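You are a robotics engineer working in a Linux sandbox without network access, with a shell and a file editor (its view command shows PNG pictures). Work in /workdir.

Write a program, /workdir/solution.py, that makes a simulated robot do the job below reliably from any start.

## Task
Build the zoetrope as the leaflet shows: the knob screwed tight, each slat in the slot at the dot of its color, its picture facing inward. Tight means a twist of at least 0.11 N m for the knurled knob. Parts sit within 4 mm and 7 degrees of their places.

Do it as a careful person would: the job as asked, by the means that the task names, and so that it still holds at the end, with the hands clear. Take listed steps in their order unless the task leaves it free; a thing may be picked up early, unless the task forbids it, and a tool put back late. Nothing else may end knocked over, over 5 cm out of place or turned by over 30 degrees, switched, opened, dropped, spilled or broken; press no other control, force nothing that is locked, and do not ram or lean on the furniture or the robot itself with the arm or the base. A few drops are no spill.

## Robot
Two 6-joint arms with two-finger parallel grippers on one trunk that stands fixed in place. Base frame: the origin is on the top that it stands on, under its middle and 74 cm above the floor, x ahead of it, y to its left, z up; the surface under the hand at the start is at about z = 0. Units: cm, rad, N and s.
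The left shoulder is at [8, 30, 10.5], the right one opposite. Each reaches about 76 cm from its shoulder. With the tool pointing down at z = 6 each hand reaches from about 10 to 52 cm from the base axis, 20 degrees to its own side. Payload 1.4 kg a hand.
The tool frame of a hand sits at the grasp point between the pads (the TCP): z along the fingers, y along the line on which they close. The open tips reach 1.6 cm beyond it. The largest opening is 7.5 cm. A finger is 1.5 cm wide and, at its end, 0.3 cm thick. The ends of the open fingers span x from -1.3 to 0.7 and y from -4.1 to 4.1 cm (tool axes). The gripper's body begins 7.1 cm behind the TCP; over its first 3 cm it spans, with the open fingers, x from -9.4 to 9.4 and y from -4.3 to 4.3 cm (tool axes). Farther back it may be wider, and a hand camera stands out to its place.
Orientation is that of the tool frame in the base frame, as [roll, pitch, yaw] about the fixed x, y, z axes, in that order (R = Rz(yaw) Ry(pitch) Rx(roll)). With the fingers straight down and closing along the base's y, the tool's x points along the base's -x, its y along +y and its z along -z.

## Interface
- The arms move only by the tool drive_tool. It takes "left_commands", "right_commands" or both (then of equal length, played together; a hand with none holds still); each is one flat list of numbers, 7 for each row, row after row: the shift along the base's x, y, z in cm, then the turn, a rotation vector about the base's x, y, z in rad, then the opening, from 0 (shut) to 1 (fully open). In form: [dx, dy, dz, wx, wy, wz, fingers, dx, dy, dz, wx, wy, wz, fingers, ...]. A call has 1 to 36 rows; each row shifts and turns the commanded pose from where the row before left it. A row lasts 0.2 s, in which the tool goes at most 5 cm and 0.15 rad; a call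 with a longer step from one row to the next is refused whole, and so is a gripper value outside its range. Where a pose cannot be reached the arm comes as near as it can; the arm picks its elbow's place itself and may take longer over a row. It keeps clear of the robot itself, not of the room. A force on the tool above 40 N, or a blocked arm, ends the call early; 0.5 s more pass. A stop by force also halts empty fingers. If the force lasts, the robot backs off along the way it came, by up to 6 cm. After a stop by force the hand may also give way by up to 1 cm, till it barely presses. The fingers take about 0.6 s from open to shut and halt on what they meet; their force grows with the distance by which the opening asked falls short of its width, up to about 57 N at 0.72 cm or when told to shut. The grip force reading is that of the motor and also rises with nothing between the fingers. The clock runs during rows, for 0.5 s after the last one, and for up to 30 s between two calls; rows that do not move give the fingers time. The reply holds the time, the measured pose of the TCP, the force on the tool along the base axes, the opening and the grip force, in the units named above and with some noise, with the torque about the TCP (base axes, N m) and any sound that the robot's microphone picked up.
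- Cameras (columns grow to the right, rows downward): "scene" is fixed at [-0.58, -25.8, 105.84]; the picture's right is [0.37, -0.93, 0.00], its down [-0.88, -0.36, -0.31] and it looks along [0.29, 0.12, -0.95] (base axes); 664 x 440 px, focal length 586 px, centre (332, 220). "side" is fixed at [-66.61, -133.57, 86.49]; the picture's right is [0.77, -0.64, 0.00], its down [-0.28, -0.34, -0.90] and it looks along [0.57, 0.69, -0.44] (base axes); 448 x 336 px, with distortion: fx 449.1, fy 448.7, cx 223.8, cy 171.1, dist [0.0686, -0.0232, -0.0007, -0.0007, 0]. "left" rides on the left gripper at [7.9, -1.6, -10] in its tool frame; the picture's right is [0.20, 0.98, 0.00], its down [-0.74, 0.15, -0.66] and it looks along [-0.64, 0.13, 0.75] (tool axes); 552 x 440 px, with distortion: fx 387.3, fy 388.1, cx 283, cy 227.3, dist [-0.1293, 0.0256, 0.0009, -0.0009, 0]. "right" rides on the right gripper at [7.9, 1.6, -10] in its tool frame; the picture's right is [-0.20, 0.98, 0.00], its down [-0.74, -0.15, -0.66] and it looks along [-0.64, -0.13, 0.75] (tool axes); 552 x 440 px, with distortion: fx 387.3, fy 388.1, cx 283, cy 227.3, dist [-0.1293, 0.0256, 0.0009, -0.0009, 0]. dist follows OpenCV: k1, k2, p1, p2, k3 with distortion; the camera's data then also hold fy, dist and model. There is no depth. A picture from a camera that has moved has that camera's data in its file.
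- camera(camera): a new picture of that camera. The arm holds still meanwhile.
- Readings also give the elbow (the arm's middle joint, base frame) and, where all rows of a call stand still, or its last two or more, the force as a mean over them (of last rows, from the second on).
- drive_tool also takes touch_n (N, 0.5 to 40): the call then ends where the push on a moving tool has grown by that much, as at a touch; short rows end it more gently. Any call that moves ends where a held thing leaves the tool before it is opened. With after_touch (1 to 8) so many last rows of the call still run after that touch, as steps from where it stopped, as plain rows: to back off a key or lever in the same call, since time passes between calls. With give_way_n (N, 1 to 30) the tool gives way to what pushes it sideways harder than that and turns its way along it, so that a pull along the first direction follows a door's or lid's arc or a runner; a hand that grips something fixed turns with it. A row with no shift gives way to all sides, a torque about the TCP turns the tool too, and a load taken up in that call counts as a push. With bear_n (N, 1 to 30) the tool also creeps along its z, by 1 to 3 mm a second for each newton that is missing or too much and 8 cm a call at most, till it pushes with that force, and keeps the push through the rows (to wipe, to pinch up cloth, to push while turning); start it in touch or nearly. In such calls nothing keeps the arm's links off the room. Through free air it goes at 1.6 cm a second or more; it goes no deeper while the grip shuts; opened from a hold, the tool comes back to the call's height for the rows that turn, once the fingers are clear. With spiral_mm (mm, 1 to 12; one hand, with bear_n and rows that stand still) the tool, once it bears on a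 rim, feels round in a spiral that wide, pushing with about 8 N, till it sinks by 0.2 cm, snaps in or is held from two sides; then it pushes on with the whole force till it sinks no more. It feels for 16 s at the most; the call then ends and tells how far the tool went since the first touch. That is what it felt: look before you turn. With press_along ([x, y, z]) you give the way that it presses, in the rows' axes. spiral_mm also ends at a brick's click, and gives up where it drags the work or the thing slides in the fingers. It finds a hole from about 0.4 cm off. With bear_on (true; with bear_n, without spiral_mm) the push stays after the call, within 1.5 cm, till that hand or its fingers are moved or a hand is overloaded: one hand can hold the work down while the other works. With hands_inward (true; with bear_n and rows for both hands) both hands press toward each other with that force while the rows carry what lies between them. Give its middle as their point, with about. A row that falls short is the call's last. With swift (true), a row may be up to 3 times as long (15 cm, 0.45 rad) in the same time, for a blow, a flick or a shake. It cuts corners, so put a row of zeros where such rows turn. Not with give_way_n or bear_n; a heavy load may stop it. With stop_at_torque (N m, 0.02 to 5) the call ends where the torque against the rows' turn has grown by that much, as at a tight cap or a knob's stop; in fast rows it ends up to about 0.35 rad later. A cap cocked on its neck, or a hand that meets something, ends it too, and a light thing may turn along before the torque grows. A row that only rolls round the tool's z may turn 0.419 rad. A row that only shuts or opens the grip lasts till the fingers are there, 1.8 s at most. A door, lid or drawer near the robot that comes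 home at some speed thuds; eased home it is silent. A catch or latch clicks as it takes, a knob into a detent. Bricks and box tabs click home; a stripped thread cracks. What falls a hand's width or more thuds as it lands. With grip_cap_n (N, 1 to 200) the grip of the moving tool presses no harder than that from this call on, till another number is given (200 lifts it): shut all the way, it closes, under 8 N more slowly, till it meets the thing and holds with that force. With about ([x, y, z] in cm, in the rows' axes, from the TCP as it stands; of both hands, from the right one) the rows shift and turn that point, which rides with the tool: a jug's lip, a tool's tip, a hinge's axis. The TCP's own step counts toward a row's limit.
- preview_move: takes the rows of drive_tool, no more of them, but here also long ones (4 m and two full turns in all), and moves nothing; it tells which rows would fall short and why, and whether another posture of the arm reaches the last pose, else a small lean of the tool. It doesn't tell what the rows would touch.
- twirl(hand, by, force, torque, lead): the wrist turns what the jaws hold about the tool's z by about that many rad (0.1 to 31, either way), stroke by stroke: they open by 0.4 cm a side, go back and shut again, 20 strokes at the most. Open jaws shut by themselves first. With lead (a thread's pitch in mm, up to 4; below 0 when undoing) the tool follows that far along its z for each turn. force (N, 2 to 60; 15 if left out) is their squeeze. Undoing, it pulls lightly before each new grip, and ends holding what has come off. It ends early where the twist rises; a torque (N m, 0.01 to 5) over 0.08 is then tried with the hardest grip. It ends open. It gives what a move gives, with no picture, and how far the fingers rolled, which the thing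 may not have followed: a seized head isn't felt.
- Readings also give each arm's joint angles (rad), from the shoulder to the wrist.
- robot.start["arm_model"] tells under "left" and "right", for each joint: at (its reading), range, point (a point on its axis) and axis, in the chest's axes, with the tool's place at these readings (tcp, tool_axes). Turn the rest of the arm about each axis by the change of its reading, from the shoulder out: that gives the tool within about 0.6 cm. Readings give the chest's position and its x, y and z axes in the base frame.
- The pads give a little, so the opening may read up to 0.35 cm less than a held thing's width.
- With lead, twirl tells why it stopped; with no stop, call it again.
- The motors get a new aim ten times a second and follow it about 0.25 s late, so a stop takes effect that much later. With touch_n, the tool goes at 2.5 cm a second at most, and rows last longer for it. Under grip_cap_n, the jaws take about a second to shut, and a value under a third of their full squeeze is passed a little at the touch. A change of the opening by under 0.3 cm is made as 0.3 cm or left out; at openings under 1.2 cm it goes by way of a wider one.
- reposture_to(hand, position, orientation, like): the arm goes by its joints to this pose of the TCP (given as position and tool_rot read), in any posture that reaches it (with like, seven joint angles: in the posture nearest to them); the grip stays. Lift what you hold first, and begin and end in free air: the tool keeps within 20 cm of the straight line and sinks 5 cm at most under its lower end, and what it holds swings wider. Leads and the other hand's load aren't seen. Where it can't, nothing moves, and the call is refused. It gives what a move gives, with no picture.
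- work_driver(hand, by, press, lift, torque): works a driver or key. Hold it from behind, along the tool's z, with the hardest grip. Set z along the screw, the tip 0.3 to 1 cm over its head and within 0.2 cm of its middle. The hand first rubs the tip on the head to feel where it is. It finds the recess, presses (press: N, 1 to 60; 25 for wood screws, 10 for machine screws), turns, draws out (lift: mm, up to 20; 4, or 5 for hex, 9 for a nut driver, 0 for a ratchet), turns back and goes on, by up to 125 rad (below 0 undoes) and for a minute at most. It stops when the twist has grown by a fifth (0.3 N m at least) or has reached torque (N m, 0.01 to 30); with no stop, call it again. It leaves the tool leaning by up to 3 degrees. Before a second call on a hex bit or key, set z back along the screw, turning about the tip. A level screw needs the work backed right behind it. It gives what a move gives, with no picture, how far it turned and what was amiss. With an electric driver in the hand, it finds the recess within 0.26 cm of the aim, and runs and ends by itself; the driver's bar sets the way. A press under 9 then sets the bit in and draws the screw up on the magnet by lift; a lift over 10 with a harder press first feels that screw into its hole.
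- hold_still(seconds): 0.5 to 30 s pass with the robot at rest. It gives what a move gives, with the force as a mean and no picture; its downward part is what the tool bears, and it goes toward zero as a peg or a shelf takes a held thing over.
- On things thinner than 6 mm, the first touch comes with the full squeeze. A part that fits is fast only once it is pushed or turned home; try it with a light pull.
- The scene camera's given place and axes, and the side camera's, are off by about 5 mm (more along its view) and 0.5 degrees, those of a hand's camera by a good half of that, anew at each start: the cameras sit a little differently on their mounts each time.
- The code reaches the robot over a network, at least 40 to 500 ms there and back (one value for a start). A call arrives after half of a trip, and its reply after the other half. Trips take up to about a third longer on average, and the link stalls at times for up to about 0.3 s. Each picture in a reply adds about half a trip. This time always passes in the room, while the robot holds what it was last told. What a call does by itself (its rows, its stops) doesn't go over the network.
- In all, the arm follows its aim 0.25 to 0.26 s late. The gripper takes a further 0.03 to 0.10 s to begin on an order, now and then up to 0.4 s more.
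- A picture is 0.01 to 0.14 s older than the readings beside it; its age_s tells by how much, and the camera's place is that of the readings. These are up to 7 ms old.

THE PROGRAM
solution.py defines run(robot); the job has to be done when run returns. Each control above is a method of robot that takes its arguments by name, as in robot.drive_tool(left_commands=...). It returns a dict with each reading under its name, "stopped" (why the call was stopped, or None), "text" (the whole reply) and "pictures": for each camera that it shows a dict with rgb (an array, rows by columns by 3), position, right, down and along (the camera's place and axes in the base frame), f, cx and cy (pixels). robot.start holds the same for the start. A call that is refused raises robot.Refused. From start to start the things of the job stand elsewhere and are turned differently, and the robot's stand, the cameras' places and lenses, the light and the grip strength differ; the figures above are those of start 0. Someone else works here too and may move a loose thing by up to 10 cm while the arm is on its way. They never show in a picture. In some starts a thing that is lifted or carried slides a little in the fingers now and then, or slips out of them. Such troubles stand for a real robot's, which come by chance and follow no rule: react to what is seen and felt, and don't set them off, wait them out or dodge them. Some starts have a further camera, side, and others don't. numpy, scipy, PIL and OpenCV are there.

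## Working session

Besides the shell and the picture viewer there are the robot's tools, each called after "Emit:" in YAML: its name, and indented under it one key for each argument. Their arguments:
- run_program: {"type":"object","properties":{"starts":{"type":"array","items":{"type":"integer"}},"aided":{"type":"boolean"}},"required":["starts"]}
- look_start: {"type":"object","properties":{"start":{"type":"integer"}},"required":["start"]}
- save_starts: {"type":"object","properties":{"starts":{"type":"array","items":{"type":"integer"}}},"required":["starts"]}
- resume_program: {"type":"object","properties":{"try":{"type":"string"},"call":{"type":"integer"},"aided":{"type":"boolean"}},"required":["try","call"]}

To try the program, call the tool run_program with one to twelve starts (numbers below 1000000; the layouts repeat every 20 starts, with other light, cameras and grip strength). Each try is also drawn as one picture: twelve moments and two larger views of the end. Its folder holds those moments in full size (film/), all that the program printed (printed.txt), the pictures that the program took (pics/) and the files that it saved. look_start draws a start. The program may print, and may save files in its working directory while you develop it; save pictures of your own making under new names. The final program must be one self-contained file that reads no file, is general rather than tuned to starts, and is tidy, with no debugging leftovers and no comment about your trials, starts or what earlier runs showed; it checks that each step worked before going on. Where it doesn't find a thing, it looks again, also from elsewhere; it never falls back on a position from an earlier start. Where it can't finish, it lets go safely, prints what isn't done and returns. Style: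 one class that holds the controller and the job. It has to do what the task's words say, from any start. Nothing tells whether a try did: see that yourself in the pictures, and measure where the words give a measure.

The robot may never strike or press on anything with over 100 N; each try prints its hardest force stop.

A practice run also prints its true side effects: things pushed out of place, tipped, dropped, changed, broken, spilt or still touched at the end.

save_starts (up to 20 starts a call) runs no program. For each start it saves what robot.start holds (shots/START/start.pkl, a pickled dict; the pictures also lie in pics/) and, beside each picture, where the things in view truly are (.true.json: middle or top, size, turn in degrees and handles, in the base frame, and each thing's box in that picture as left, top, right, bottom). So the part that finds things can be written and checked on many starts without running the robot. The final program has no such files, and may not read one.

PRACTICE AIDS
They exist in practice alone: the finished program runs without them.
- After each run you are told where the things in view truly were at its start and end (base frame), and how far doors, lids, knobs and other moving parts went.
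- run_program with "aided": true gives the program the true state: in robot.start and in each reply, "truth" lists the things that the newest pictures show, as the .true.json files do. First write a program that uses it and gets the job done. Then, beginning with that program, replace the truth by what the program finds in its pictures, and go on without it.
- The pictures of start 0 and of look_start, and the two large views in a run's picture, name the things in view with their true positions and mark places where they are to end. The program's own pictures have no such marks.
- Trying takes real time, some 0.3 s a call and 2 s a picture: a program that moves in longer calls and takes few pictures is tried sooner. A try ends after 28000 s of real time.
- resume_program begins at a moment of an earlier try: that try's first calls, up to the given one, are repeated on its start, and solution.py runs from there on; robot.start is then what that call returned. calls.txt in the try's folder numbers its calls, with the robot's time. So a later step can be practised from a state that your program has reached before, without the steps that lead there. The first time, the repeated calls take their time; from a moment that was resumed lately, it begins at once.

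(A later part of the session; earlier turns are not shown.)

View /workdir/v/scenes2.png

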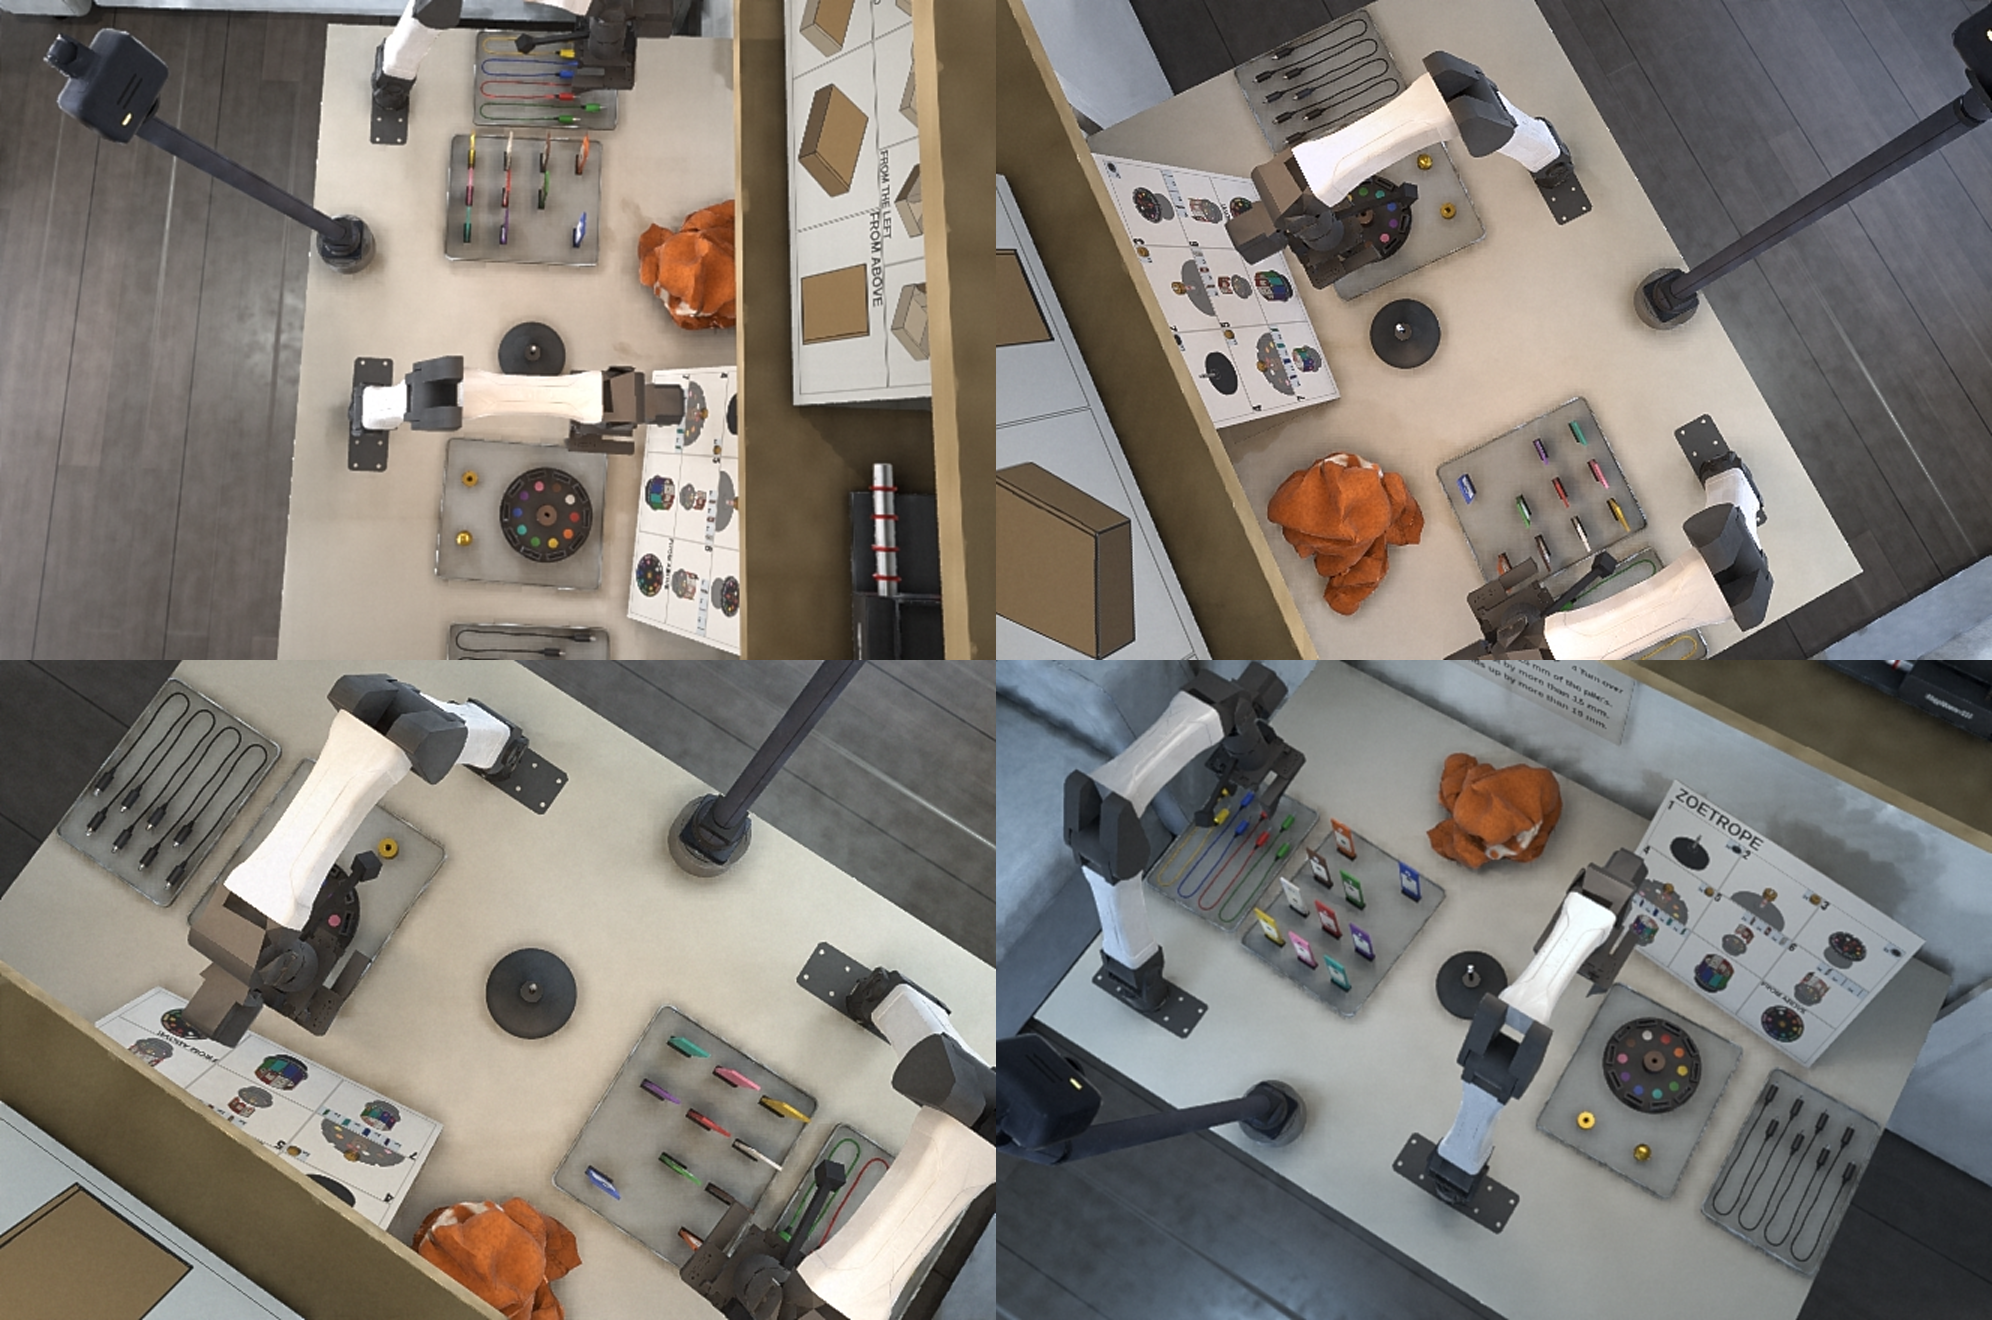

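```bash
cd /workdir; cat > lib.py <<'EOF'
import numpy as np, cv2, json, pickle
from scipy.spatial.transform import Rotation as Rot
def load(path):
    c=json.load(open(path+'.json')); 
    for k in ('position','right','down','along'): c[k]=np.array(c[k],float)
    c['rgb']=cv2.imread(path+'.png')[:,:,::-1].copy(); return c
def KD(c):
    K=np.array([[c['f'],0,c['cx']],[0,c.get('fy',c['f']),c['cy']],[0,0,1.]]); D=np.array(c.get('dist',[0]*5),float); return K,D
def axes(c):
    M=np.array([c['right'],c['down'],c['along']]).T
    u,_,v=np.linalg.svd(M); return u@v
def ray(c,px):
    K,D=KD(c); p=cv2.undistortPoints(np.array(px,float).reshape(-1,1,2),K,D).reshape(-1,2)
    d=np.c_[p,np.ones(len(p))]@axes(c).T; return d/np.linalg.norm(d,axis=1,keepdims=True)
def onz(c,px,z):
    d=ray(c,px); return c['position']+d*((z-c['position'][2])/d[:,2:3])
def proj(c,P):
    K,D=KD(c); Q=(np.array(P,float).reshape(-1,3)-c['position'])@axes(c)
    return cv2.projectPoints(Q,np.zeros(3),np.zeros(3),K,D)[0].reshape(-1,2)
def tri(cs,pxs):
    A=np.zeros((3,3));b=np.zeros(3)
    for c,p in zip(cs,pxs):
        d=ray(c,p)[0];M=np.eye(3)-np.outer(d,d);A+=M;b+=M@c['position']
    return np.linalg.solve(A,b)
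EOF
python3 -c "
from lib import *
c=load('shots/0/pics/000_scene'); s=load('shots/0/pics/000_side')
print(onz(c,[(368,138),(573,205)],0))
print(tri([c,s],[(655,66),(400,143)]))
c=load('shots/1/pics/000_scene')
print(onz(c,[(574,310)],0))
for i in range(20):
    d=pickle.load(open(f'shots/{i}/start.pkl','rb'))
    for h in ('left','right'):
        p=d['pictures'][h]
        R=Rot.from_euler('xyz',d[h+'_tool_rot']).as_matrix()
        print(i,h,p['rgb'].shape,p['f'],p['cx'],p['cy'],p.get('dist'),np.round((p['position']-d[h+'_position'])@R,2),np.round(p['along']@R,3),np.round(p['right']@R,3))
"

```

```text
[[ 49.77859186 -13.24435005   0.        ]
 [ 51.23628323 -54.68061097   0.        ]]
[ 72.04561103 -57.32526246  23.44711389]
[[ 56.65586041 -67.19088107   0.        ]]
0 left (440, 552, 3) 387.3 283.0 227.3 [-0.1293  0.0256  0.0009 -0.0009  0.    ] [  7.9   -1.6  -10.02] [-0.642  0.133  0.755] [ 0.202  0.979 -0.001]
0 right (440, 552, 3) 387.3 283.0 227.3 [-0.1293  0.0256  0.0009 -0.0009  0.    ] [  7.95   1.72 -10.  ] [-0.641 -0.134  0.755] [-0.204  0.979  0.001]
1 left (440, 552, 3) 387.3 283.0 227.3 [-0.1293  0.0256  0.0009 -0.0009  0.    ] [  7.88  -1.66 -10.  ] [-0.644  0.132  0.753] [0.202 0.979 0.001]
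1 right (440, 552, 3) 387.3 283.0 227.3 [-0.1293  0.0256  0.0009 -0.0009  0.    ] [  7.97   1.54 -10.  ] [-0.644 -0.134  0.753] [-0.205  0.979 -0.001]
2 left (440, 552, 3) 387.3 283.0 227.3 [-0.1293  0.0256  0.0009 -0.0009  0.    ] [  7.94  -1.65 -10.03] [-0.642  0.134  0.755] [ 0.203  0.979 -0.001]
2 right (440, 552, 3) 387.3 283.0 227.3 [-0.1293  0.0256  0.0009 -0.0009  0.    ] [  8.03   1.7  -10.  ] [-0.643 -0.133  0.754] [-0.203  0.979 -0.   ]
3 left (440, 552, 3) 387.3 283.0 227.3 [-0.1293  0.0256  0.0009 -0.0009  0.    ] [  7.92  -1.63 -10.01] [-0.644  0.133  0.754] [ 0.202  0.979 -0.   ]
3 right (440, 552, 3) 387.3 283.0 227.3 [-0.1293  0.0256  0.0009 -0.0009  0.    ] [  8.01   1.75 -10.04] [-0.643 -0.134  0.754] [-0.205  0.979 -0.001]
4 left (440, 552, 3) 387.3 283.0 227.3 [-0.1293  0.0256  0.0009 -0.0009  0.    ] [  7.83  -1.64 -10.  ] [-0.643  0.134  0.754] [0.204 0.979 0.001]
4 right (440, 552, 3) 387.3 283.0 227.3 [-0.1293  0.0256  0.0009 -0.0009  0.    ] [  7.82   1.49 -10.03] [-0.644 -0.131  0.754] [-0.202  0.979 -0.002]
5 left (440, 552, 3) 387.3 283.0 227.3 [-0.1293  0.0256  0.0009 -0.0009  0.    ] [  7.8   -1.66 -10.02] [-0.642  0.135  0.754] [ 0.205  0.979 -0.001]
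5 right (440, 552, 3) 387.3 283.0 227.3 [-0.1293  0.0256  0.0009 -0.0009  0.    ] [  7.78   1.51 -10.02] [-0.643 -0.132  0.754] [-0.202  0.979 -0.   ]
6 left (440, 552, 3) 387.3 283.0 227.3 [-0.1293  0.0256  0.0009 -0.0009  0.    ] [  7.86  -1.6  -10.  ] [-0.643  0.134  0.754] [ 0.203  0.979 -0.001]
6 right (440, 552, 3) 387.3 283.0 227.3 [-0.1293  0.0256  0.0009 -0.0009  0.    ] [  7.79   1.72 -10.01] [-0.643 -0.133  0.754] [-0.203  0.979 -0.001]
7 left (440, 552, 3) 387.3 283.0 227.3 [-0.1293  0.0256  0.0009 -0.0009  0.    ] [  7.93  -1.59 -10.  ] [-0.642  0.133  0.755] [ 0.202  0.979 -0.001]
7 right (440, 552, 3) 387.3 283.0 227.3 [-0.1293  0.0256  0.0009 -0.0009  0.    ] [  7.98   1.75 -10.03] [-0.641 -0.134  0.755] [-0.203  0.979  0.001]
8 left (440, 552, 3) 387.3 283.0 227.3 [-0.1293  0.0256  0.0009 -0.0009  0.    ] [  7.85  -1.68 -10.  ] [-0.644  0.134  0.753] [ 0.203  0.979 -0.   ]
8 right (440, 552, 3) 387.3 283.0 227.3 [-0.1293  0.0256  0.0009 -0.0009  0.    ] [  7.89   1.47 -10.01] [-0.644 -0.133  0.754] [-0.203  0.979 -0.   ]
9 left (440, 552, 3) 387.3 283.0 227.3 [-0.1293  0.0256  0.0009 -0.0009  0.    ] [  7.89  -1.55 -10.01] [-0.644  0.134  0.754] [0.204 0.979 0.   ]
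9 right (440, 552, 3) 387.3 283.0 227.3 [-0.1293  0.0256  0.0009 -0.0009  0.    ] [ 7.77  1.78 -9.99] [-0.644 -0.132  0.754] [-0.201  0.98  -0.001]
10 left (440, 552, 3) 387.3 283.0 227.3 [-0.1293  0.0256  0.0009 -0.0009  0.    ] [  7.85  -1.67 -10.  ] [-0.643  0.134  0.755] [ 0.204  0.979 -0.   ]
10 right (440, 552, 3) 387.3 283.0 227.3 [-0.1293  0.0256  0.0009 -0.0009  0.    ] [  7.89   1.5  -10.  ] [-0.643 -0.133  0.754] [-0.203  0.979 -0.   ]
11 left (440, 552, 3) 387.3 283.0 227.3 [-0.1293  0.0256  0.0009 -0.0009  0.    ] [ 7.94 -1.61 -9.99] [-0.644  0.132  0.753] [0.203 0.979 0.002]
11 right (440, 552, 3) 387.3 283.0 227.3 [-0.1293  0.0256  0.0009 -0.0009  0.    ] [  7.98   1.79 -10.  ] [-0.644 -0.135  0.753] [-0.203  0.979  0.001]
12 left (440, 552, 3) 387.3 283.0 227.3 [-0.1293  0.0256  0.0009 -0.0009  0.    ] [  7.91  -1.65 -10.01] [-0.644  0.134  0.753] [ 0.203  0.979 -0.001]
12 right (440, 552, 3) 387.3 283.0 227.3 [-0.1293  0.0256  0.0009 -0.0009  0.    ] [  8.     1.57 -10.02] [-0.643 -0.133  0.754] [-0.203  0.979 -0.   ]
13 left (440, 552, 3) 387.3 283.0 227.3 [-0.1293  0.0256  0.0009 -0.0009  0.    ] [  7.89  -1.68 -10.01] [-0.642  0.135  0.755] [ 0.205  0.979 -0.001]
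13 right (440, 552, 3) 387.3 283.0 227.3 [-0.1293  0.0256  0.0009 -0.0009  0.    ] [  8.03   1.53 -10.01] [-0.641 -0.131  0.756] [-0.201  0.98  -0.   ]
14 left (440, 552, 3) 387.3 283.0 227.3 [-0.1293  0.0256  0.0009 -0.0009  0.    ] [  7.81  -1.6  -10.02] [-0.644  0.134  0.754] [ 0.202  0.979 -0.001]
14 right (440, 552, 3) 387.3 283.0 227.3 [-0.1293  0.0256  0.0009 -0.0009  0.    ] [  7.75   1.71 -10.02] [-0.643 -0.132  0.754] [-0.202  0.979 -0.001]
15 left (440, 552, 3) 387.3 283.0 227.3 [-0.1293  0.0256  0.0009 -0.0009  0.    ] [ 7.96 -1.68 -9.99] [-0.643  0.134  0.754] [ 0.203  0.979 -0.001]
15 right (440, 552, 3) 387.3 283.0 227.3 [-0.1293  0.0256  0.0009 -0.0009  0.    ] [  8.03   1.58 -10.01] [-0.641 -0.132  0.756] [-0.202  0.979 -0.   ]
16 left (440, 552, 3) 387.3 283.0 227.3 [-0.1293  0.0256  0.0009 -0.0009  0.    ] [  7.88  -1.66 -10.01] [-0.643  0.132  0.754] [0.203 0.979 0.002]
16 right (440, 552, 3) 387.3 283.0 227.3 [-0.1293  0.0256  0.0009 -0.0009  0.    ] [  7.99   1.6  -10.01] [-0.643 -0.134  0.754] [-0.203  0.979  0.001]
17 left (440, 552, 3) 387.3 283.0 227.3 [-0.1293  0.0256  0.0009 -0.0009  0.    ] [  7.87  -1.58 -10.  ] [-0.644  0.132  0.753] [0.202 0.979 0.001]
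17 right (440, 552, 3) 387.3 283.0 227.3 [-0.1293  0.0256  0.0009 -0.0009  0.    ] [ 7.77  1.78 -9.98] [-0.644 -0.135  0.753] [-0.203  0.979  0.002]
18 left (440, 552, 3) 387.3 283.0 227.3 [-0.1293  0.0256  0.0009 -0.0009  0.    ] [ 7.85 -1.59 -9.99] [-0.644  0.133  0.754] [0.202 0.979 0.001]
18 right (440, 552, 3) 387.3 283.0 227.3 [-0.1293  0.0256  0.0009 -0.0009  0.    ] [  7.82   1.77 -10.03] [-0.644 -0.134  0.753] [-0.203  0.979  0.001]
19 left (440, 552, 3) 387.3 283.0 227.3 [-0.1293  0.0256  0.0009 -0.0009  0.    ] [  7.8   -1.59 -10.03] [-0.642  0.134  0.755] [ 0.203  0.979 -0.001]
19 right (440, 552, 3) 387.3 283.0 227.3 [-0.1293  0.0256  0.0009 -0.0009  0.    ] [  7.67   1.64 -10.01] [-0.643 -0.133  0.754] [-0.203  0.979  0.   ]
```

```bash
cd /workdir; cat > base.py <<'EOF'
import numpy as np, cv2, pickle, time
from scipy.spatial.transform import Rotation as Rot
DOWN=np.diag([-1.,1.,-1.])
def rz(a): return Rot.from_rotvec([0,0,a]).as_matrix()
def ry(a): return Rot.from_rotvec([0,a,0]).as_matrix()
def rx(a): return Rot.from_rotvec([a,0,0]).as_matrix()
D=np.radians
class B:
    def __init__(s,robot):
        s.r=robot; s.st=robot.start; s.log=[]
        s.open={h:min(1,s.st[h+'_opening']/7.5) for h in('left','right')}
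        s.cmd={h:s.pose(h) for h in ('left','right')}
    def pose(s,h): return np.array(s.st[h+'_position'],float),Rot.from_euler('xyz',s.st[h+'_tool_rot']).as_matrix()
    def rec(s,tag,r):
        s.st=r; s.log.append((tag,{k:v for k,v in r.items() if k!='pictures'},{c:{k:v for k,v in p.items() if k!='rgb'} for c,p in r.get('pictures',{}).items()}))
    def go(s,h,p,R=None,o=None,v=3.,w=.14,hold=0,**kw):
        p0,R0=s.cmd[h]; p=np.array(p,float); R=R0 if R is None else R
        if o is not None: s.open[h]=o
        d=p-p0; rv=Rot.from_matrix(R@R0.T).as_rotvec()
        n=int(max(1,np.ceil(np.linalg.norm(d)/v),np.ceil(np.linalg.norm(rv)/w)))
        rows=[*(d/n),*(rv/n),s.open[h]]*n+[0,0,0,0,0,0,s.open[h]]*hold
        r=s.r.drive_tool(**{h+'_commands':[float(x) for x in rows]},**kw); s.rec('go',r); s.cmd[h]=(p,R)
        pm,Rm=s.pose(h)
        print(h,'t',r['t'],'cmd',np.round(p,2),'err',np.round(pm-p,2),np.round(np.degrees(Rot.from_matrix(Rm@R.T).as_rotvec()),1),'F',r[h+'_wrist_force'],'q',r[h+'_joint angles'],'o',r[h+'_opening'],r['stopped'],list(r.get('pictures',{})))
        return r
    def cam(s,c):
        r=s.r.camera(camera=c); s.rec('cam',r); return r['pictures'][c]
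    def save(s): pickle.dump(s.log,open('log.pkl','wb'))
EOF
cat base.py > solution.py; cat >> solution.py <<'EOF'
def run(robot):
    b=B(robot)
    r=b.go('right',[38,-30,25]); print(r['text']); print(r.keys())
    b.go('right',[42,-34,28],ry(D(-15))@DOWN); b.cam('right'); print(b.st['text'])
    b.go('right',[48,-22,22],ry(D(-10))@DOWN); b.cam('right')
    b.go('right',[48,-34,22],ry(D(-10))@DOWN); b.cam('right')
    b.go('right',[48,-46,22],ry(D(-10))@DOWN); b.cam('right')
    b.go('right',[51,-34,17],ry(D(0))@DOWN); b.cam('right')
    b.go('right',[51,-22,17],ry(D(0))@DOWN); b.cam('right')
    b.go('right',[51,-46,17],ry(D(0))@DOWN); b.cam('right')
    b.go('right',[33,-43.6,12],DOWN); b.cam('right')
    b.go('right',[30,-43.6,7],DOWN); b.cam('right')
    b.go('right',[20,-38.1,6],DOWN); b.cam('right')
    b.go('right',[19.6,-48.1,6],DOWN); b.cam('right')
    b.go('right',[19.6,-48.1,18],DOWN)
    b.go('right',[24,-18.4,18],DOWN);b.cam('right')
    b.go('right',[25,-18.4,12],DOWN);b.cam('right')
    b.go('right',[25,-30,18],DOWN)
    b.go('left',[35,22,25],DOWN); b.cam('left')
    b.go('left',[24,14.5,22],DOWN); b.cam('left')
    b.go('left',[19.8,14.5,14],DOWN); b.cam('left')
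    b.go('left',[19.8,14.5,16],rz(D(-90))@DOWN); b.cam('left')
    b.go('left',[19.8,14.5,16],DOWN)
    b.go('left',[19.8,14.5,16],rz(D(80))@DOWN); b.cam('left')
    b.cam('scene')
    b.save()
EOF
```

```text
(no output)
```

Emit:
run_program:
  starts: [0]

```text
start 0: the program ran to its end; ended at 38 s after 41 calls; force stops 2, the hardest at 60 N; side effects: none; picture: runs/002_start0/film.png
truly, at the start (base frame, cm): zoetrope foot middle [26.3, -18.4, 4.6], turned -7.0 degrees; brass bearing middle [20.0, -38.1, 1.1], turned 88.0 degrees; slotted disc middle [33.3, -43.6, 1.9], turned -92.0 degrees; red slat middle [26.4, 14.5, 5.4], turned -90.0 degrees; orange slat middle [39.6, 21.5, 5.4], turned -90.0 degrees; yellow slat middle [19.8, 21.5, 5.4], turned -90.0 degrees; green slat middle [33.0, 14.5, 5.4], turned -90.0 degrees; teal slat middle [19.8, 7.5, 5.4], turned -90.0 degrees; blue slat middle [39.6, 7.5, 5.4], turned -90.0 degrees; purple slat middle [26.4, 7.5, 5.4], turned -90.0 degrees; pink slat middle [19.8, 14.5, 5.4], turned -90.0 degrees; brown slat middle [33.0, 21.5, 5.4], turned -90.0 degrees; white slat middle [26.4, 21.5, 5.4], turned -90.0 degrees; knurled knob middle [19.6, -48.1, 1.5], turned 88.0 degrees; green audio plug middle [39.1, 33.4, 1.1], turned 90.0 degrees; green audio plug middle [34.1, 31.0, 1.1], turned 90.0 degrees
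truly, at the end (base frame, cm): zoetrope foot middle [26.3, -18.4, 4.6], turned -7.0 degrees; brass bearing middle [20.0, -38.2, 1.1], turned 88.0 degrees; slotted disc middle [30.2, -46.0, 1.9], turned -88.0 degrees; red slat middle [26.0, 14.3, 5.4], turned -90.0 degrees; orange slat middle [39.5, 21.4, 5.4], turned -90.0 degrees; yellow slat middle [19.6, 21.3, 5.4], turned -90.0 degrees; green slat middle [32.9, 14.4, 5.4], turned -90.0 degrees; teal slat middle [19.7, 7.3, 5.4], turned -90.0 degrees; blue slat middle [39.5, 7.4, 5.4], turned -90.0 degrees; purple slat middle [26.3, 7.3, 5.4], turned -90.0 degrees; pink slat middle [19.6, 14.3, 5.4], turned -90.0 degrees; brown slat middle [32.9, 21.4, 5.4], turned -90.0 degrees; white slat middle [26.3, 21.4, 5.4], turned -90.0 degrees; knurled knob middle [19.6, -48.2, 1.5], turned 88.0 degrees; slat tray middle [29.3, 14.4, 0.9], turned -90.0 degrees; green audio lead middle [26.1, 32.4, 0.6]
0.6, -0.5, -0.2] q [-0.407, 0.084, 0.0, 1.972, 0.942, 1.52, -0.398] o 7.5 None []
right t 14.4 cmd [ 30.  -43.6   7. ] err [-0.82  1.81 -4.92] [  0.5 -10.9  -0.7] F [0.7, -2.1, 25.7] q [-0.457, 0.033, 0.0, 2.199, 0.74, 1.48, -0.438] o 7.47 None []
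right t 15.7 cmd [ 20.  -38.1   6. ] err [ 7.2  -2.04 -3.93] [ -4.4 -22.5  -1.1] F [4.4, -4.9, 30.5] q [-0.436, -0.272, 0.0, 2.491, 0.532, 1.482, -0.398] o 7.44 None []
right t 17.2 cmd [ 19.6 -48.1   6. ] err [ 6.7   2.63 -3.86] [  1.5 -23.3  -0.3] F [-1.2, -4.3, 3.7] q [-0.731, -0.12, 0.0, 2.36, 0.611, 1.283, -0.686] o 7.49 stopped in row 4 (right hand): the force on the tool passed its limit at 45 N (the readings are from after the stop); the commanded pose is now the measured one []
right t 18.7 cmd [ 19.6 -48.1  18. ] err [ 6.42  3.89 -4.23] [  2.6 -21.9  -1. ] F [-1.3, 0.3, -0.1] q [-0.696, -0.222, 0.0, 1.965, 1.126, 1.297, -0.642] o 7.5 None []
right t 21.5 cmd [ 24.  -18.4  18. ] err [ 6.25  3.87 -4.15] [  2.4 -21.5  -0.7] F [-0.9, -0.4, -0.4] q [0.585, -0.112, 0.0, 1.876, 1.04, 1.742, 0.567] o 7.5 None []
right t 22.8 cmd [ 25.  -18.4  12. ] err [ 6.28  3.9  -4.06] [  2.3 -21.9  -1. ] F [-0.4, 1.1, 0.7] q [0.567, -0.066, 0.0, 2.072, 0.792, 1.742, 0.557] o 7.5 None []
right t 24.4 cmd [ 25. -30.  18.] err [ 6.45  3.89 -4.24] [  2.2 -21.7  -1.1] F [-0.5, -0.8, -1.1] q [0.136, -0.243, 0.0, 1.991, 1.012, 1.588, 0.152] o 7.5 None []
left t 25.4 cmd [35. 22. 25.] err [ 3.57  5.97 -9.17] [-0.3  0.1 -0. ] F [-0.2, -0.2, -0.8] q [0.052, 0.403, 0.0, 1.206, 1.532, 1.566, 0.052] o 7.5 None []
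left t 27.2 cmd [24.  14.5 22. ] err [ 3.57  5.97 -8.85] [-0.3  0.  -0. ] F [2.3, -0.4, 1.7] q [0.347, 0.016, 0.0, 1.785, 1.34, 1.566, 0.349] o 7.5 None []
left t 29.1 cmd [19.8 14.5 14. ] err [ 4.81  5.87 -2.5 ] [-2.6  2.1 -0.2] F [0.6, 1.9, 4.0] q [0.36, -0.068, 0.0, 1.939, 1.29, 1.515, 0.354] o 7.49 stopped in row 4 (left hand): the force on the tool passed its limit at 60 N (the readings are from after the stop); the commanded pose is now the measured one []
left t 32.2 cmd [19.8 14.5 16. ] err [ 4.64  6.09 -2.52] [2.8 2.1 0.1] F [-0.8, 0.2, -0.4] q [0.654, -0.106, 0.0, 1.897, 1.408, 1.588, -0.915] o 7.5 None []
left t 35.2 cmd [19.8 14.5 16. ] err [ 4.54  6.25 -2.41] [-1.3  3.  -0.6] F [-0.8, 0.3, -1.4] q [0.361, -0.063, 0.0, 1.854, 1.393, 1.531, 0.351] o 7.5 None []
left t 37.8 cmd [19.8 14.5 16. ] err [ 4.57  6.19 -2.37] [-3.5 -1.1 -0.7] F [0.9, -1.0, 1.0] q [0.208, -0.312, 0.0, 2.054, 1.368, 1.513, 1.593] o 7.5 None []
```

```bash
cd /workdir; ls runs/002_start0 runs/002_start0/pics; head -70 runs/002_start0/printed.txt; head -20 runs/002_start0/calls.txt
```

```text
runs/002_start0:
calls.txt
film
film.png
log.pkl
pics
printed.txt
solution.py

runs/002_start0/pics:
000_left.json
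000_left.png
000_right.json
000_right.png
000_scene.json
000_scene.png
000_side.json
000_side.png
003_right.json
003_right.png
005_right.json
005_right.png
008_right.json
008_right.png
010_right.json
010_right.png
012_right.json
012_right.png
014_right.json
014_right.png
017_right.json
017_right.png
019_right.json
019_right.png
021_right.json
021_right.png
023_right.json
023_right.png
026_right.json
026_right.png
029_right.json
029_right.png
032_right.json
032_right.png
035_left.json
035_left.png
037_left.json
037_left.png
040_left.json
040_left.png
042_left.json
042_left.png
046_left.json
046_left.png
047_scene.json
047_scene.png
right t 1.0 cmd [ 38. -30.  25.] err [ 1.43  0.31 -9.57] [ 0.  -0.   0.1] F [-0.2, -1.8, -0.9] q [0.007, 0.438, 0.0, 1.173, 1.534, 1.567, 0.007] o 7.5 None []
t: 1.0
left_position: [39.78, 29.79, 13.52]
left_tool_rot: [-3.137, 0.0, -3.138]
left_wrist_force: [-0.3, -1.6, -0.5]
left_torque: [0.0, 0.03, 0.01]
left_opening: 7.5
left_gripper_force: 0.0
left_joint angles: [0.003, 0.436, 0.0, 1.251, 1.454, 1.566, 0.007]
left_elbow: [19.11, 29.99, 34.4]
right_position: [39.43, -29.69, 15.43]
right_tool_rot: [3.138, -0.004, -3.142]
right_wrist_force: [-0.2, -1.8, -0.9]
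right_torque: [-0.02, -0.02, 0.0]
right_opening: 7.5
right_gripper_force: 0.0
right_joint angles: [0.007, 0.438, 0.0, 1.173, 1.534, 1.567, 0.007]
right_elbow: [19.19, -29.91, 34.41]
right hand out of reach, approached as far as the arm can: row 2 (row 2: joint 4 at its end (1 is at the shoulder); short by 2.5 cm and 0.0 rad)
right joints allow a turn about the tool's z of: [2.094, -2.094]
chest position: [-0.01, 0.0, 10.5]
chest axes: [[1.0, 0.0, 0.0], [0.0, 1.0, 0.0], [0.0, 0.0, 1.0]]
dict_keys(['stopped', 'text', 't', 'left_position', 'left_tool_rot', 'left_wrist_force', 'left_torque', 'left_opening', 'left_gripper_force', 'left_joint angles', 'left_elbow', 'right_position', 'right_tool_rot', 'right_wrist_force', 'right_torque', 'right_opening', 'right_gripper_force', 'right_joint angles', 'right_elbow', 'right hand out of reach, approached as far as the arm can', "right joints allow a turn about the tool's z of", 'chest position', 'chest axes', 'pictures'])
right t 2.2 cmd [ 42. -34.  28.] err [ 1.39 -0.03 -9.66] [-0.3 -0.1 -0.5] F [-0.8, -0.5, -0.8] q [-0.105, 0.368, 0.0, 1.138, 1.372, 1.55, -0.094] o 7.5 None []
taken
right t 4.0 cmd [ 48. -22.  22.] err [ 1.14  0.12 -9.6 ] [ 0.2 -0.2  0.2] F [-2.7, -0.5, -1.1] q [0.18, 0.731, 0.0, 0.812, 1.422, 1.599, 0.173] o 7.5 None []
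right t 5.5 cmd [ 48. -34.  22.] err [ 1.37  0.05 -9.61] [-0.1 -0.3 -0.2] F [-0.5, -0.9, 0.1] q [-0.087, 0.705, 0.0, 0.855, 1.4, 1.559, -0.082] o 7.5 None []
right t 7.0 cmd [ 48. -46.  22.] err [ 0.93  0.13 -9.86] [-0.3 -0.2 -0.4] F [3.5, -0.8, 0.6] q [-0.342, 0.874, 0.0, 0.565, 1.531, 1.517, -0.333] o 7.5 None []
right t 8.1 cmd [ 51. -34.  17.] err [-1.43 -9.24 -5.76] [-0.3 -8.5  0.2] F [0.4, 0.4, 0.9] q [-0.281, 0.892, 0.0, 0.572, 1.532, 1.534, -0.281] o 7.5 None []
right t 9.6 cmd [ 51. -22.  17.] err [-1.35 -9.45 -6.  ] [-0.2 -8.3  0.2] F [3.3, -0.1, 0.9] q [-0.03, 0.747, 0.0, 0.845, 1.405, 1.571, -0.033] o 7.5 None []
right t 11.3 cmd [ 51. -46.  17.] err [-1.51  1.67 -5.84] [-0.6 -8.8 -0.4] F [2.6, -0.6, 0.6] q [-0.304, 0.899, 0.0, 0.562, 1.531, 1.536, -0.293] o 7.5 None []
right t 13.4 cmd [ 33.  -43.6  12. ] err [-1.49  1.69 -5.7 ] [-0.6 -8.8 -0.4] F [0.6, -0.5, -0.2] q [-0.407, 0.084, 0.0, 1.972, 0.942, 1.52, -0.398] o 7.5 None []
right t 14.4 cmd [ 30.  -43.6   7. ] err [-0.82  1.81 -4.92] [  0.5 -10.9  -0.7] F [0.7, -2.1, 25.7] q [-0.457, 0.033, 0.0, 2.199, 0.74, 1.48, -0.438] o 7.47 None []
right t 15.7 cmd [ 20.  -38.1   6. ] err [ 7.2  -2.04 -3.93] [ -4.4 -22.5  -1.1] F [4.4, -4.9, 30.5] q [-0.436, -0.272, 0.0, 2.491, 0.532, 1.482, -0.398] o 7.44 None []
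right t 17.2 cmd [ 19.6 -48.1   6. ] err [ 6.7   2.63 -3.86] [  1.5 -23.3  -0.3] F [-1.2, -4.3, 3.7] q [-0.731, -0.12, 0.0, 2.36, 0.611, 1.283, -0.686] o 7.49 stopped in row 4 (right hand): the force on the tool passed its limit at 45 N (the readings are from after the stop); the commanded pose is now the measured one []
right t 18.7 cmd [ 19.6 -48.1  18. ] err [ 6.42  3.89 -4.23] [  2.6 -21.9  -1. ] F [-1.3, 0.3, -0.1] q [-0.696, -0.222, 0.0, 1.965, 1.126, 1.297, -0.642] o 7.5 None []
right t 21.5 cmd [ 24.  -18.4  18. ] err [ 6.25  3.87 -4.15] [  2.4 -21.5  -0.7] F [-0.9, -0.4, -0.4] q [0.585, -0.112, 0.0, 1.876, 1.04, 1.742, 0.567] o 7.5 None []
right t 22.8 cmd [ 25.  -18.4  12. ] err [ 6.28  3.9  -4.06] [  2.3 -21.9  -1. ] F [-0.4, 1.1, 0.7] q [0.567, -0.066, 0.0, 2.072, 0.792, 1.742, 0.557] o 7.5 None []
right t 24.4 cmd [ 25. -30.  18.] err [ 6.45  3.89 -4.24] [  2.2 -21.7  -1.1] F [-0.5, -0.8, -1.1] q [0.136, -0.243, 0.0, 1.991, 1.012, 1.588, 0.152] o 7.5 None []
left t 25.4 cmd [35. 22. 25.] err [ 3.57  5.97 -9.17] [-0.3  0.1 -0. ] F [-0.2, -0.2, -0.8] q [0.052, 0.403, 0.0, 1.206, 1.532, 1.566, 0.052] o 7.5 None []
left t 27.2 cmd [24.  14.5 22. ] err [ 3.57  5.97 -8.85] [-0.3  0.  -0. ] F [2.3, -0.4, 1.7] q [0.347, 0.016, 0.0, 1.785, 1.34, 1.566, 0.349] o 7.5 None []
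left t 29.1 cmd [19.8 14.5 14. ] err [ 4.81  5.87 -2.5 ] [-2.6  2.1 -0.2] F [0.6, 1.9, 4.0] q [0.36, -0.068, 0.0, 1.939, 1.29, 1.515, 0.354] o 7.49 stopped in row 4 (left hand): the force on the tool passed its limit at 60 N (the readings are from after the stop); the commanded pose is now the measured one []
left t 32.2 cmd [19.8 14.5 16. ] err [ 4.64  6.09 -2.52] [2.8 2.1 0.1] F [-0.8, 0.2, -0.4] q [0.654, -0.106, 0.0, 1.897, 1.408, 1.588, -0.915] o 7.5 None []
left t 35.2 cmd [19.8 14.5 16. ] err [ 4.54  6.25 -2.41] [-1.3  3.  -0.6] F [-0.8, 0.3, -1.4] q [0.361, -0.063, 0.0, 1.854, 1.393, 1.531, 0.351] o 7.5 None []
left t 37.8 cmd [19.8 14.5 16. ] err [ 4.57  6.19 -2.37] [-3.5 -1.1 -0.7] F [0.9, -1.0, 1.0] q [0.208, -0.312, 0.0, 2.054, 1.368, 1.513, 1.593] o 7.5 None []
1 1.0 s drive_tool
2 2.2 s drive_tool
3 2.2 s camera
4 4.0 s drive_tool
5 4.0 s camera
6 5.5 s drive_tool
7 5.5 s camera
8 7.0 s drive_tool
9 7.1 s camera
10 8.1 s drive_tool
11 8.2 s camera
12 9.6 s drive_tool
13 9.7 s camera
14 11.3 s drive_tool
15 11.3 s camera
16 13.4 s drive_tool
17 13.4 s camera
18 14.4 s drive_tool
19 14.5 s camera
20 15.7 s drive_tool
```

View /workdir/runs/002_start0/film.png

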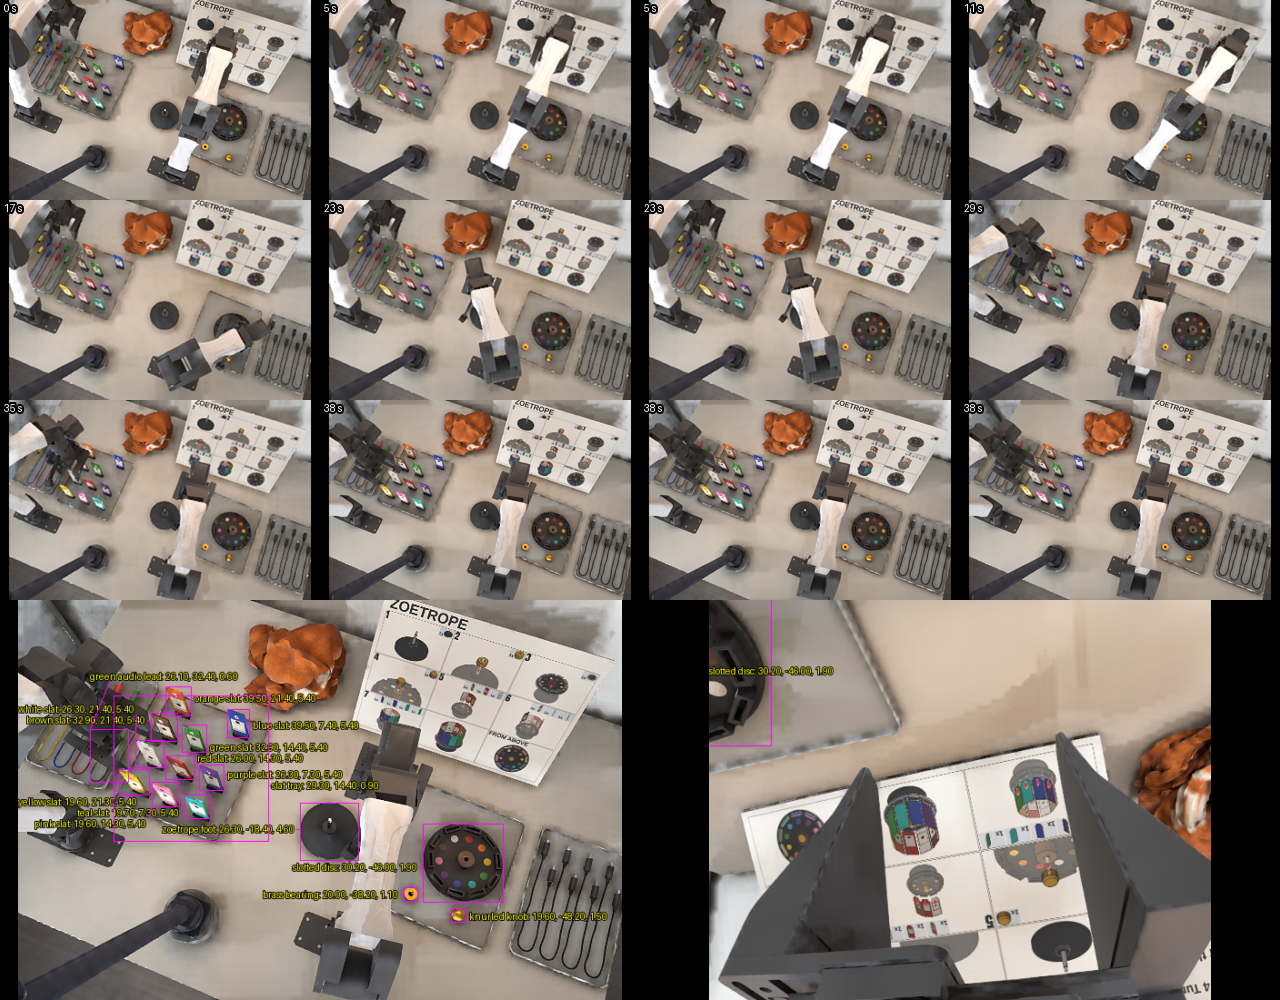

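```bash
cd /workdir; cat > mont.py <<'EOF'
import sys,cv2,numpy as np
def mont(out,paths,cols=2,scale=1.,rot=False):
    ims=[]
    for p in paths:
        im=cv2.imread(p) if isinstance(p,str) else p
        if rot: im=im[::-1,::-1].copy()
        im=cv2.resize(im,None,fx=scale,fy=scale,interpolation=cv2.INTER_CUBIC if scale>1 else cv2.INTER_AREA)
        if isinstance(p,str): cv2.putText(im,p.split('/')[-1][:-4],(4,16),0,.5,(0,255,255),1)
        ims.append(im)
    H=max(i.shape[0] for i in ims);W=max(i.shape[1] for i in ims)
    ims=[cv2.copyMakeBorder(i,0,H-i.shape[0],0,W-i.shape[1],0) for i in ims]
    while len(ims)%cols: ims.append(np.zeros_like(ims[0]))
    cv2.imwrite(out,np.vstack([np.hstack(ims[i:i+cols]) for i in range(0,len(ims),cols)]))
if __name__=='__main__':
    mont(sys.argv[1],sys.argv[5:],int(sys.argv[2]),float(sys.argv[3]),sys.argv[4]=='r')
EOF
P=runs/002_start0/pics; python3 mont.py v/a.png 2 1.5 r $P/003_right.png $P/005_right.png $P/008_right.png $P/010_right.png
```

```text
(no output)
```

View /workdir/v/a.png

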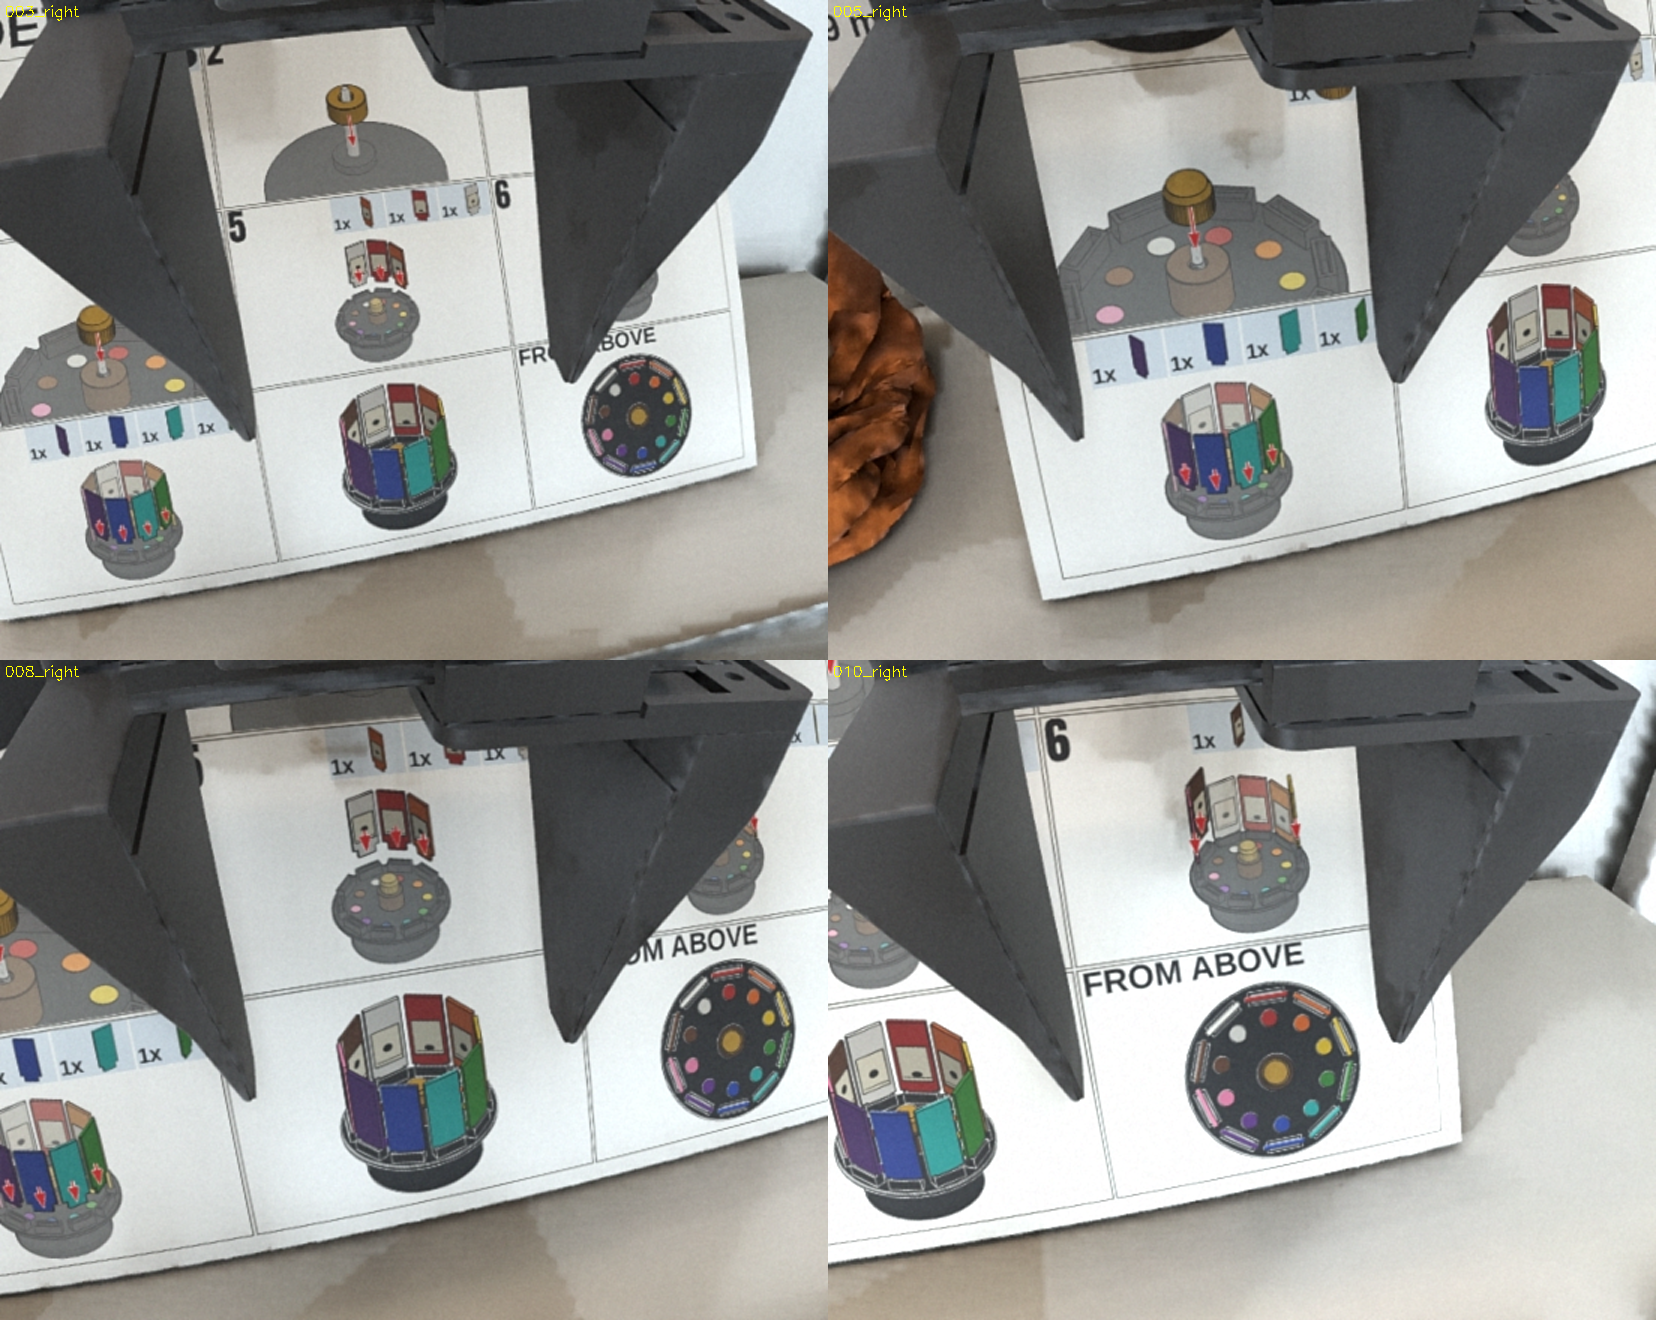

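```bash
cd /workdir; P=runs/002_start0/pics; python3 mont.py v/a.png 3 1.1 r $P/019_right.png $P/021_right.png $P/029_right.png $P/032_right.png $P/037_left.png $P/040_left.png $P/042_left.png $P/046_left.png $P/026_right.png
```

```text
(no output)
```

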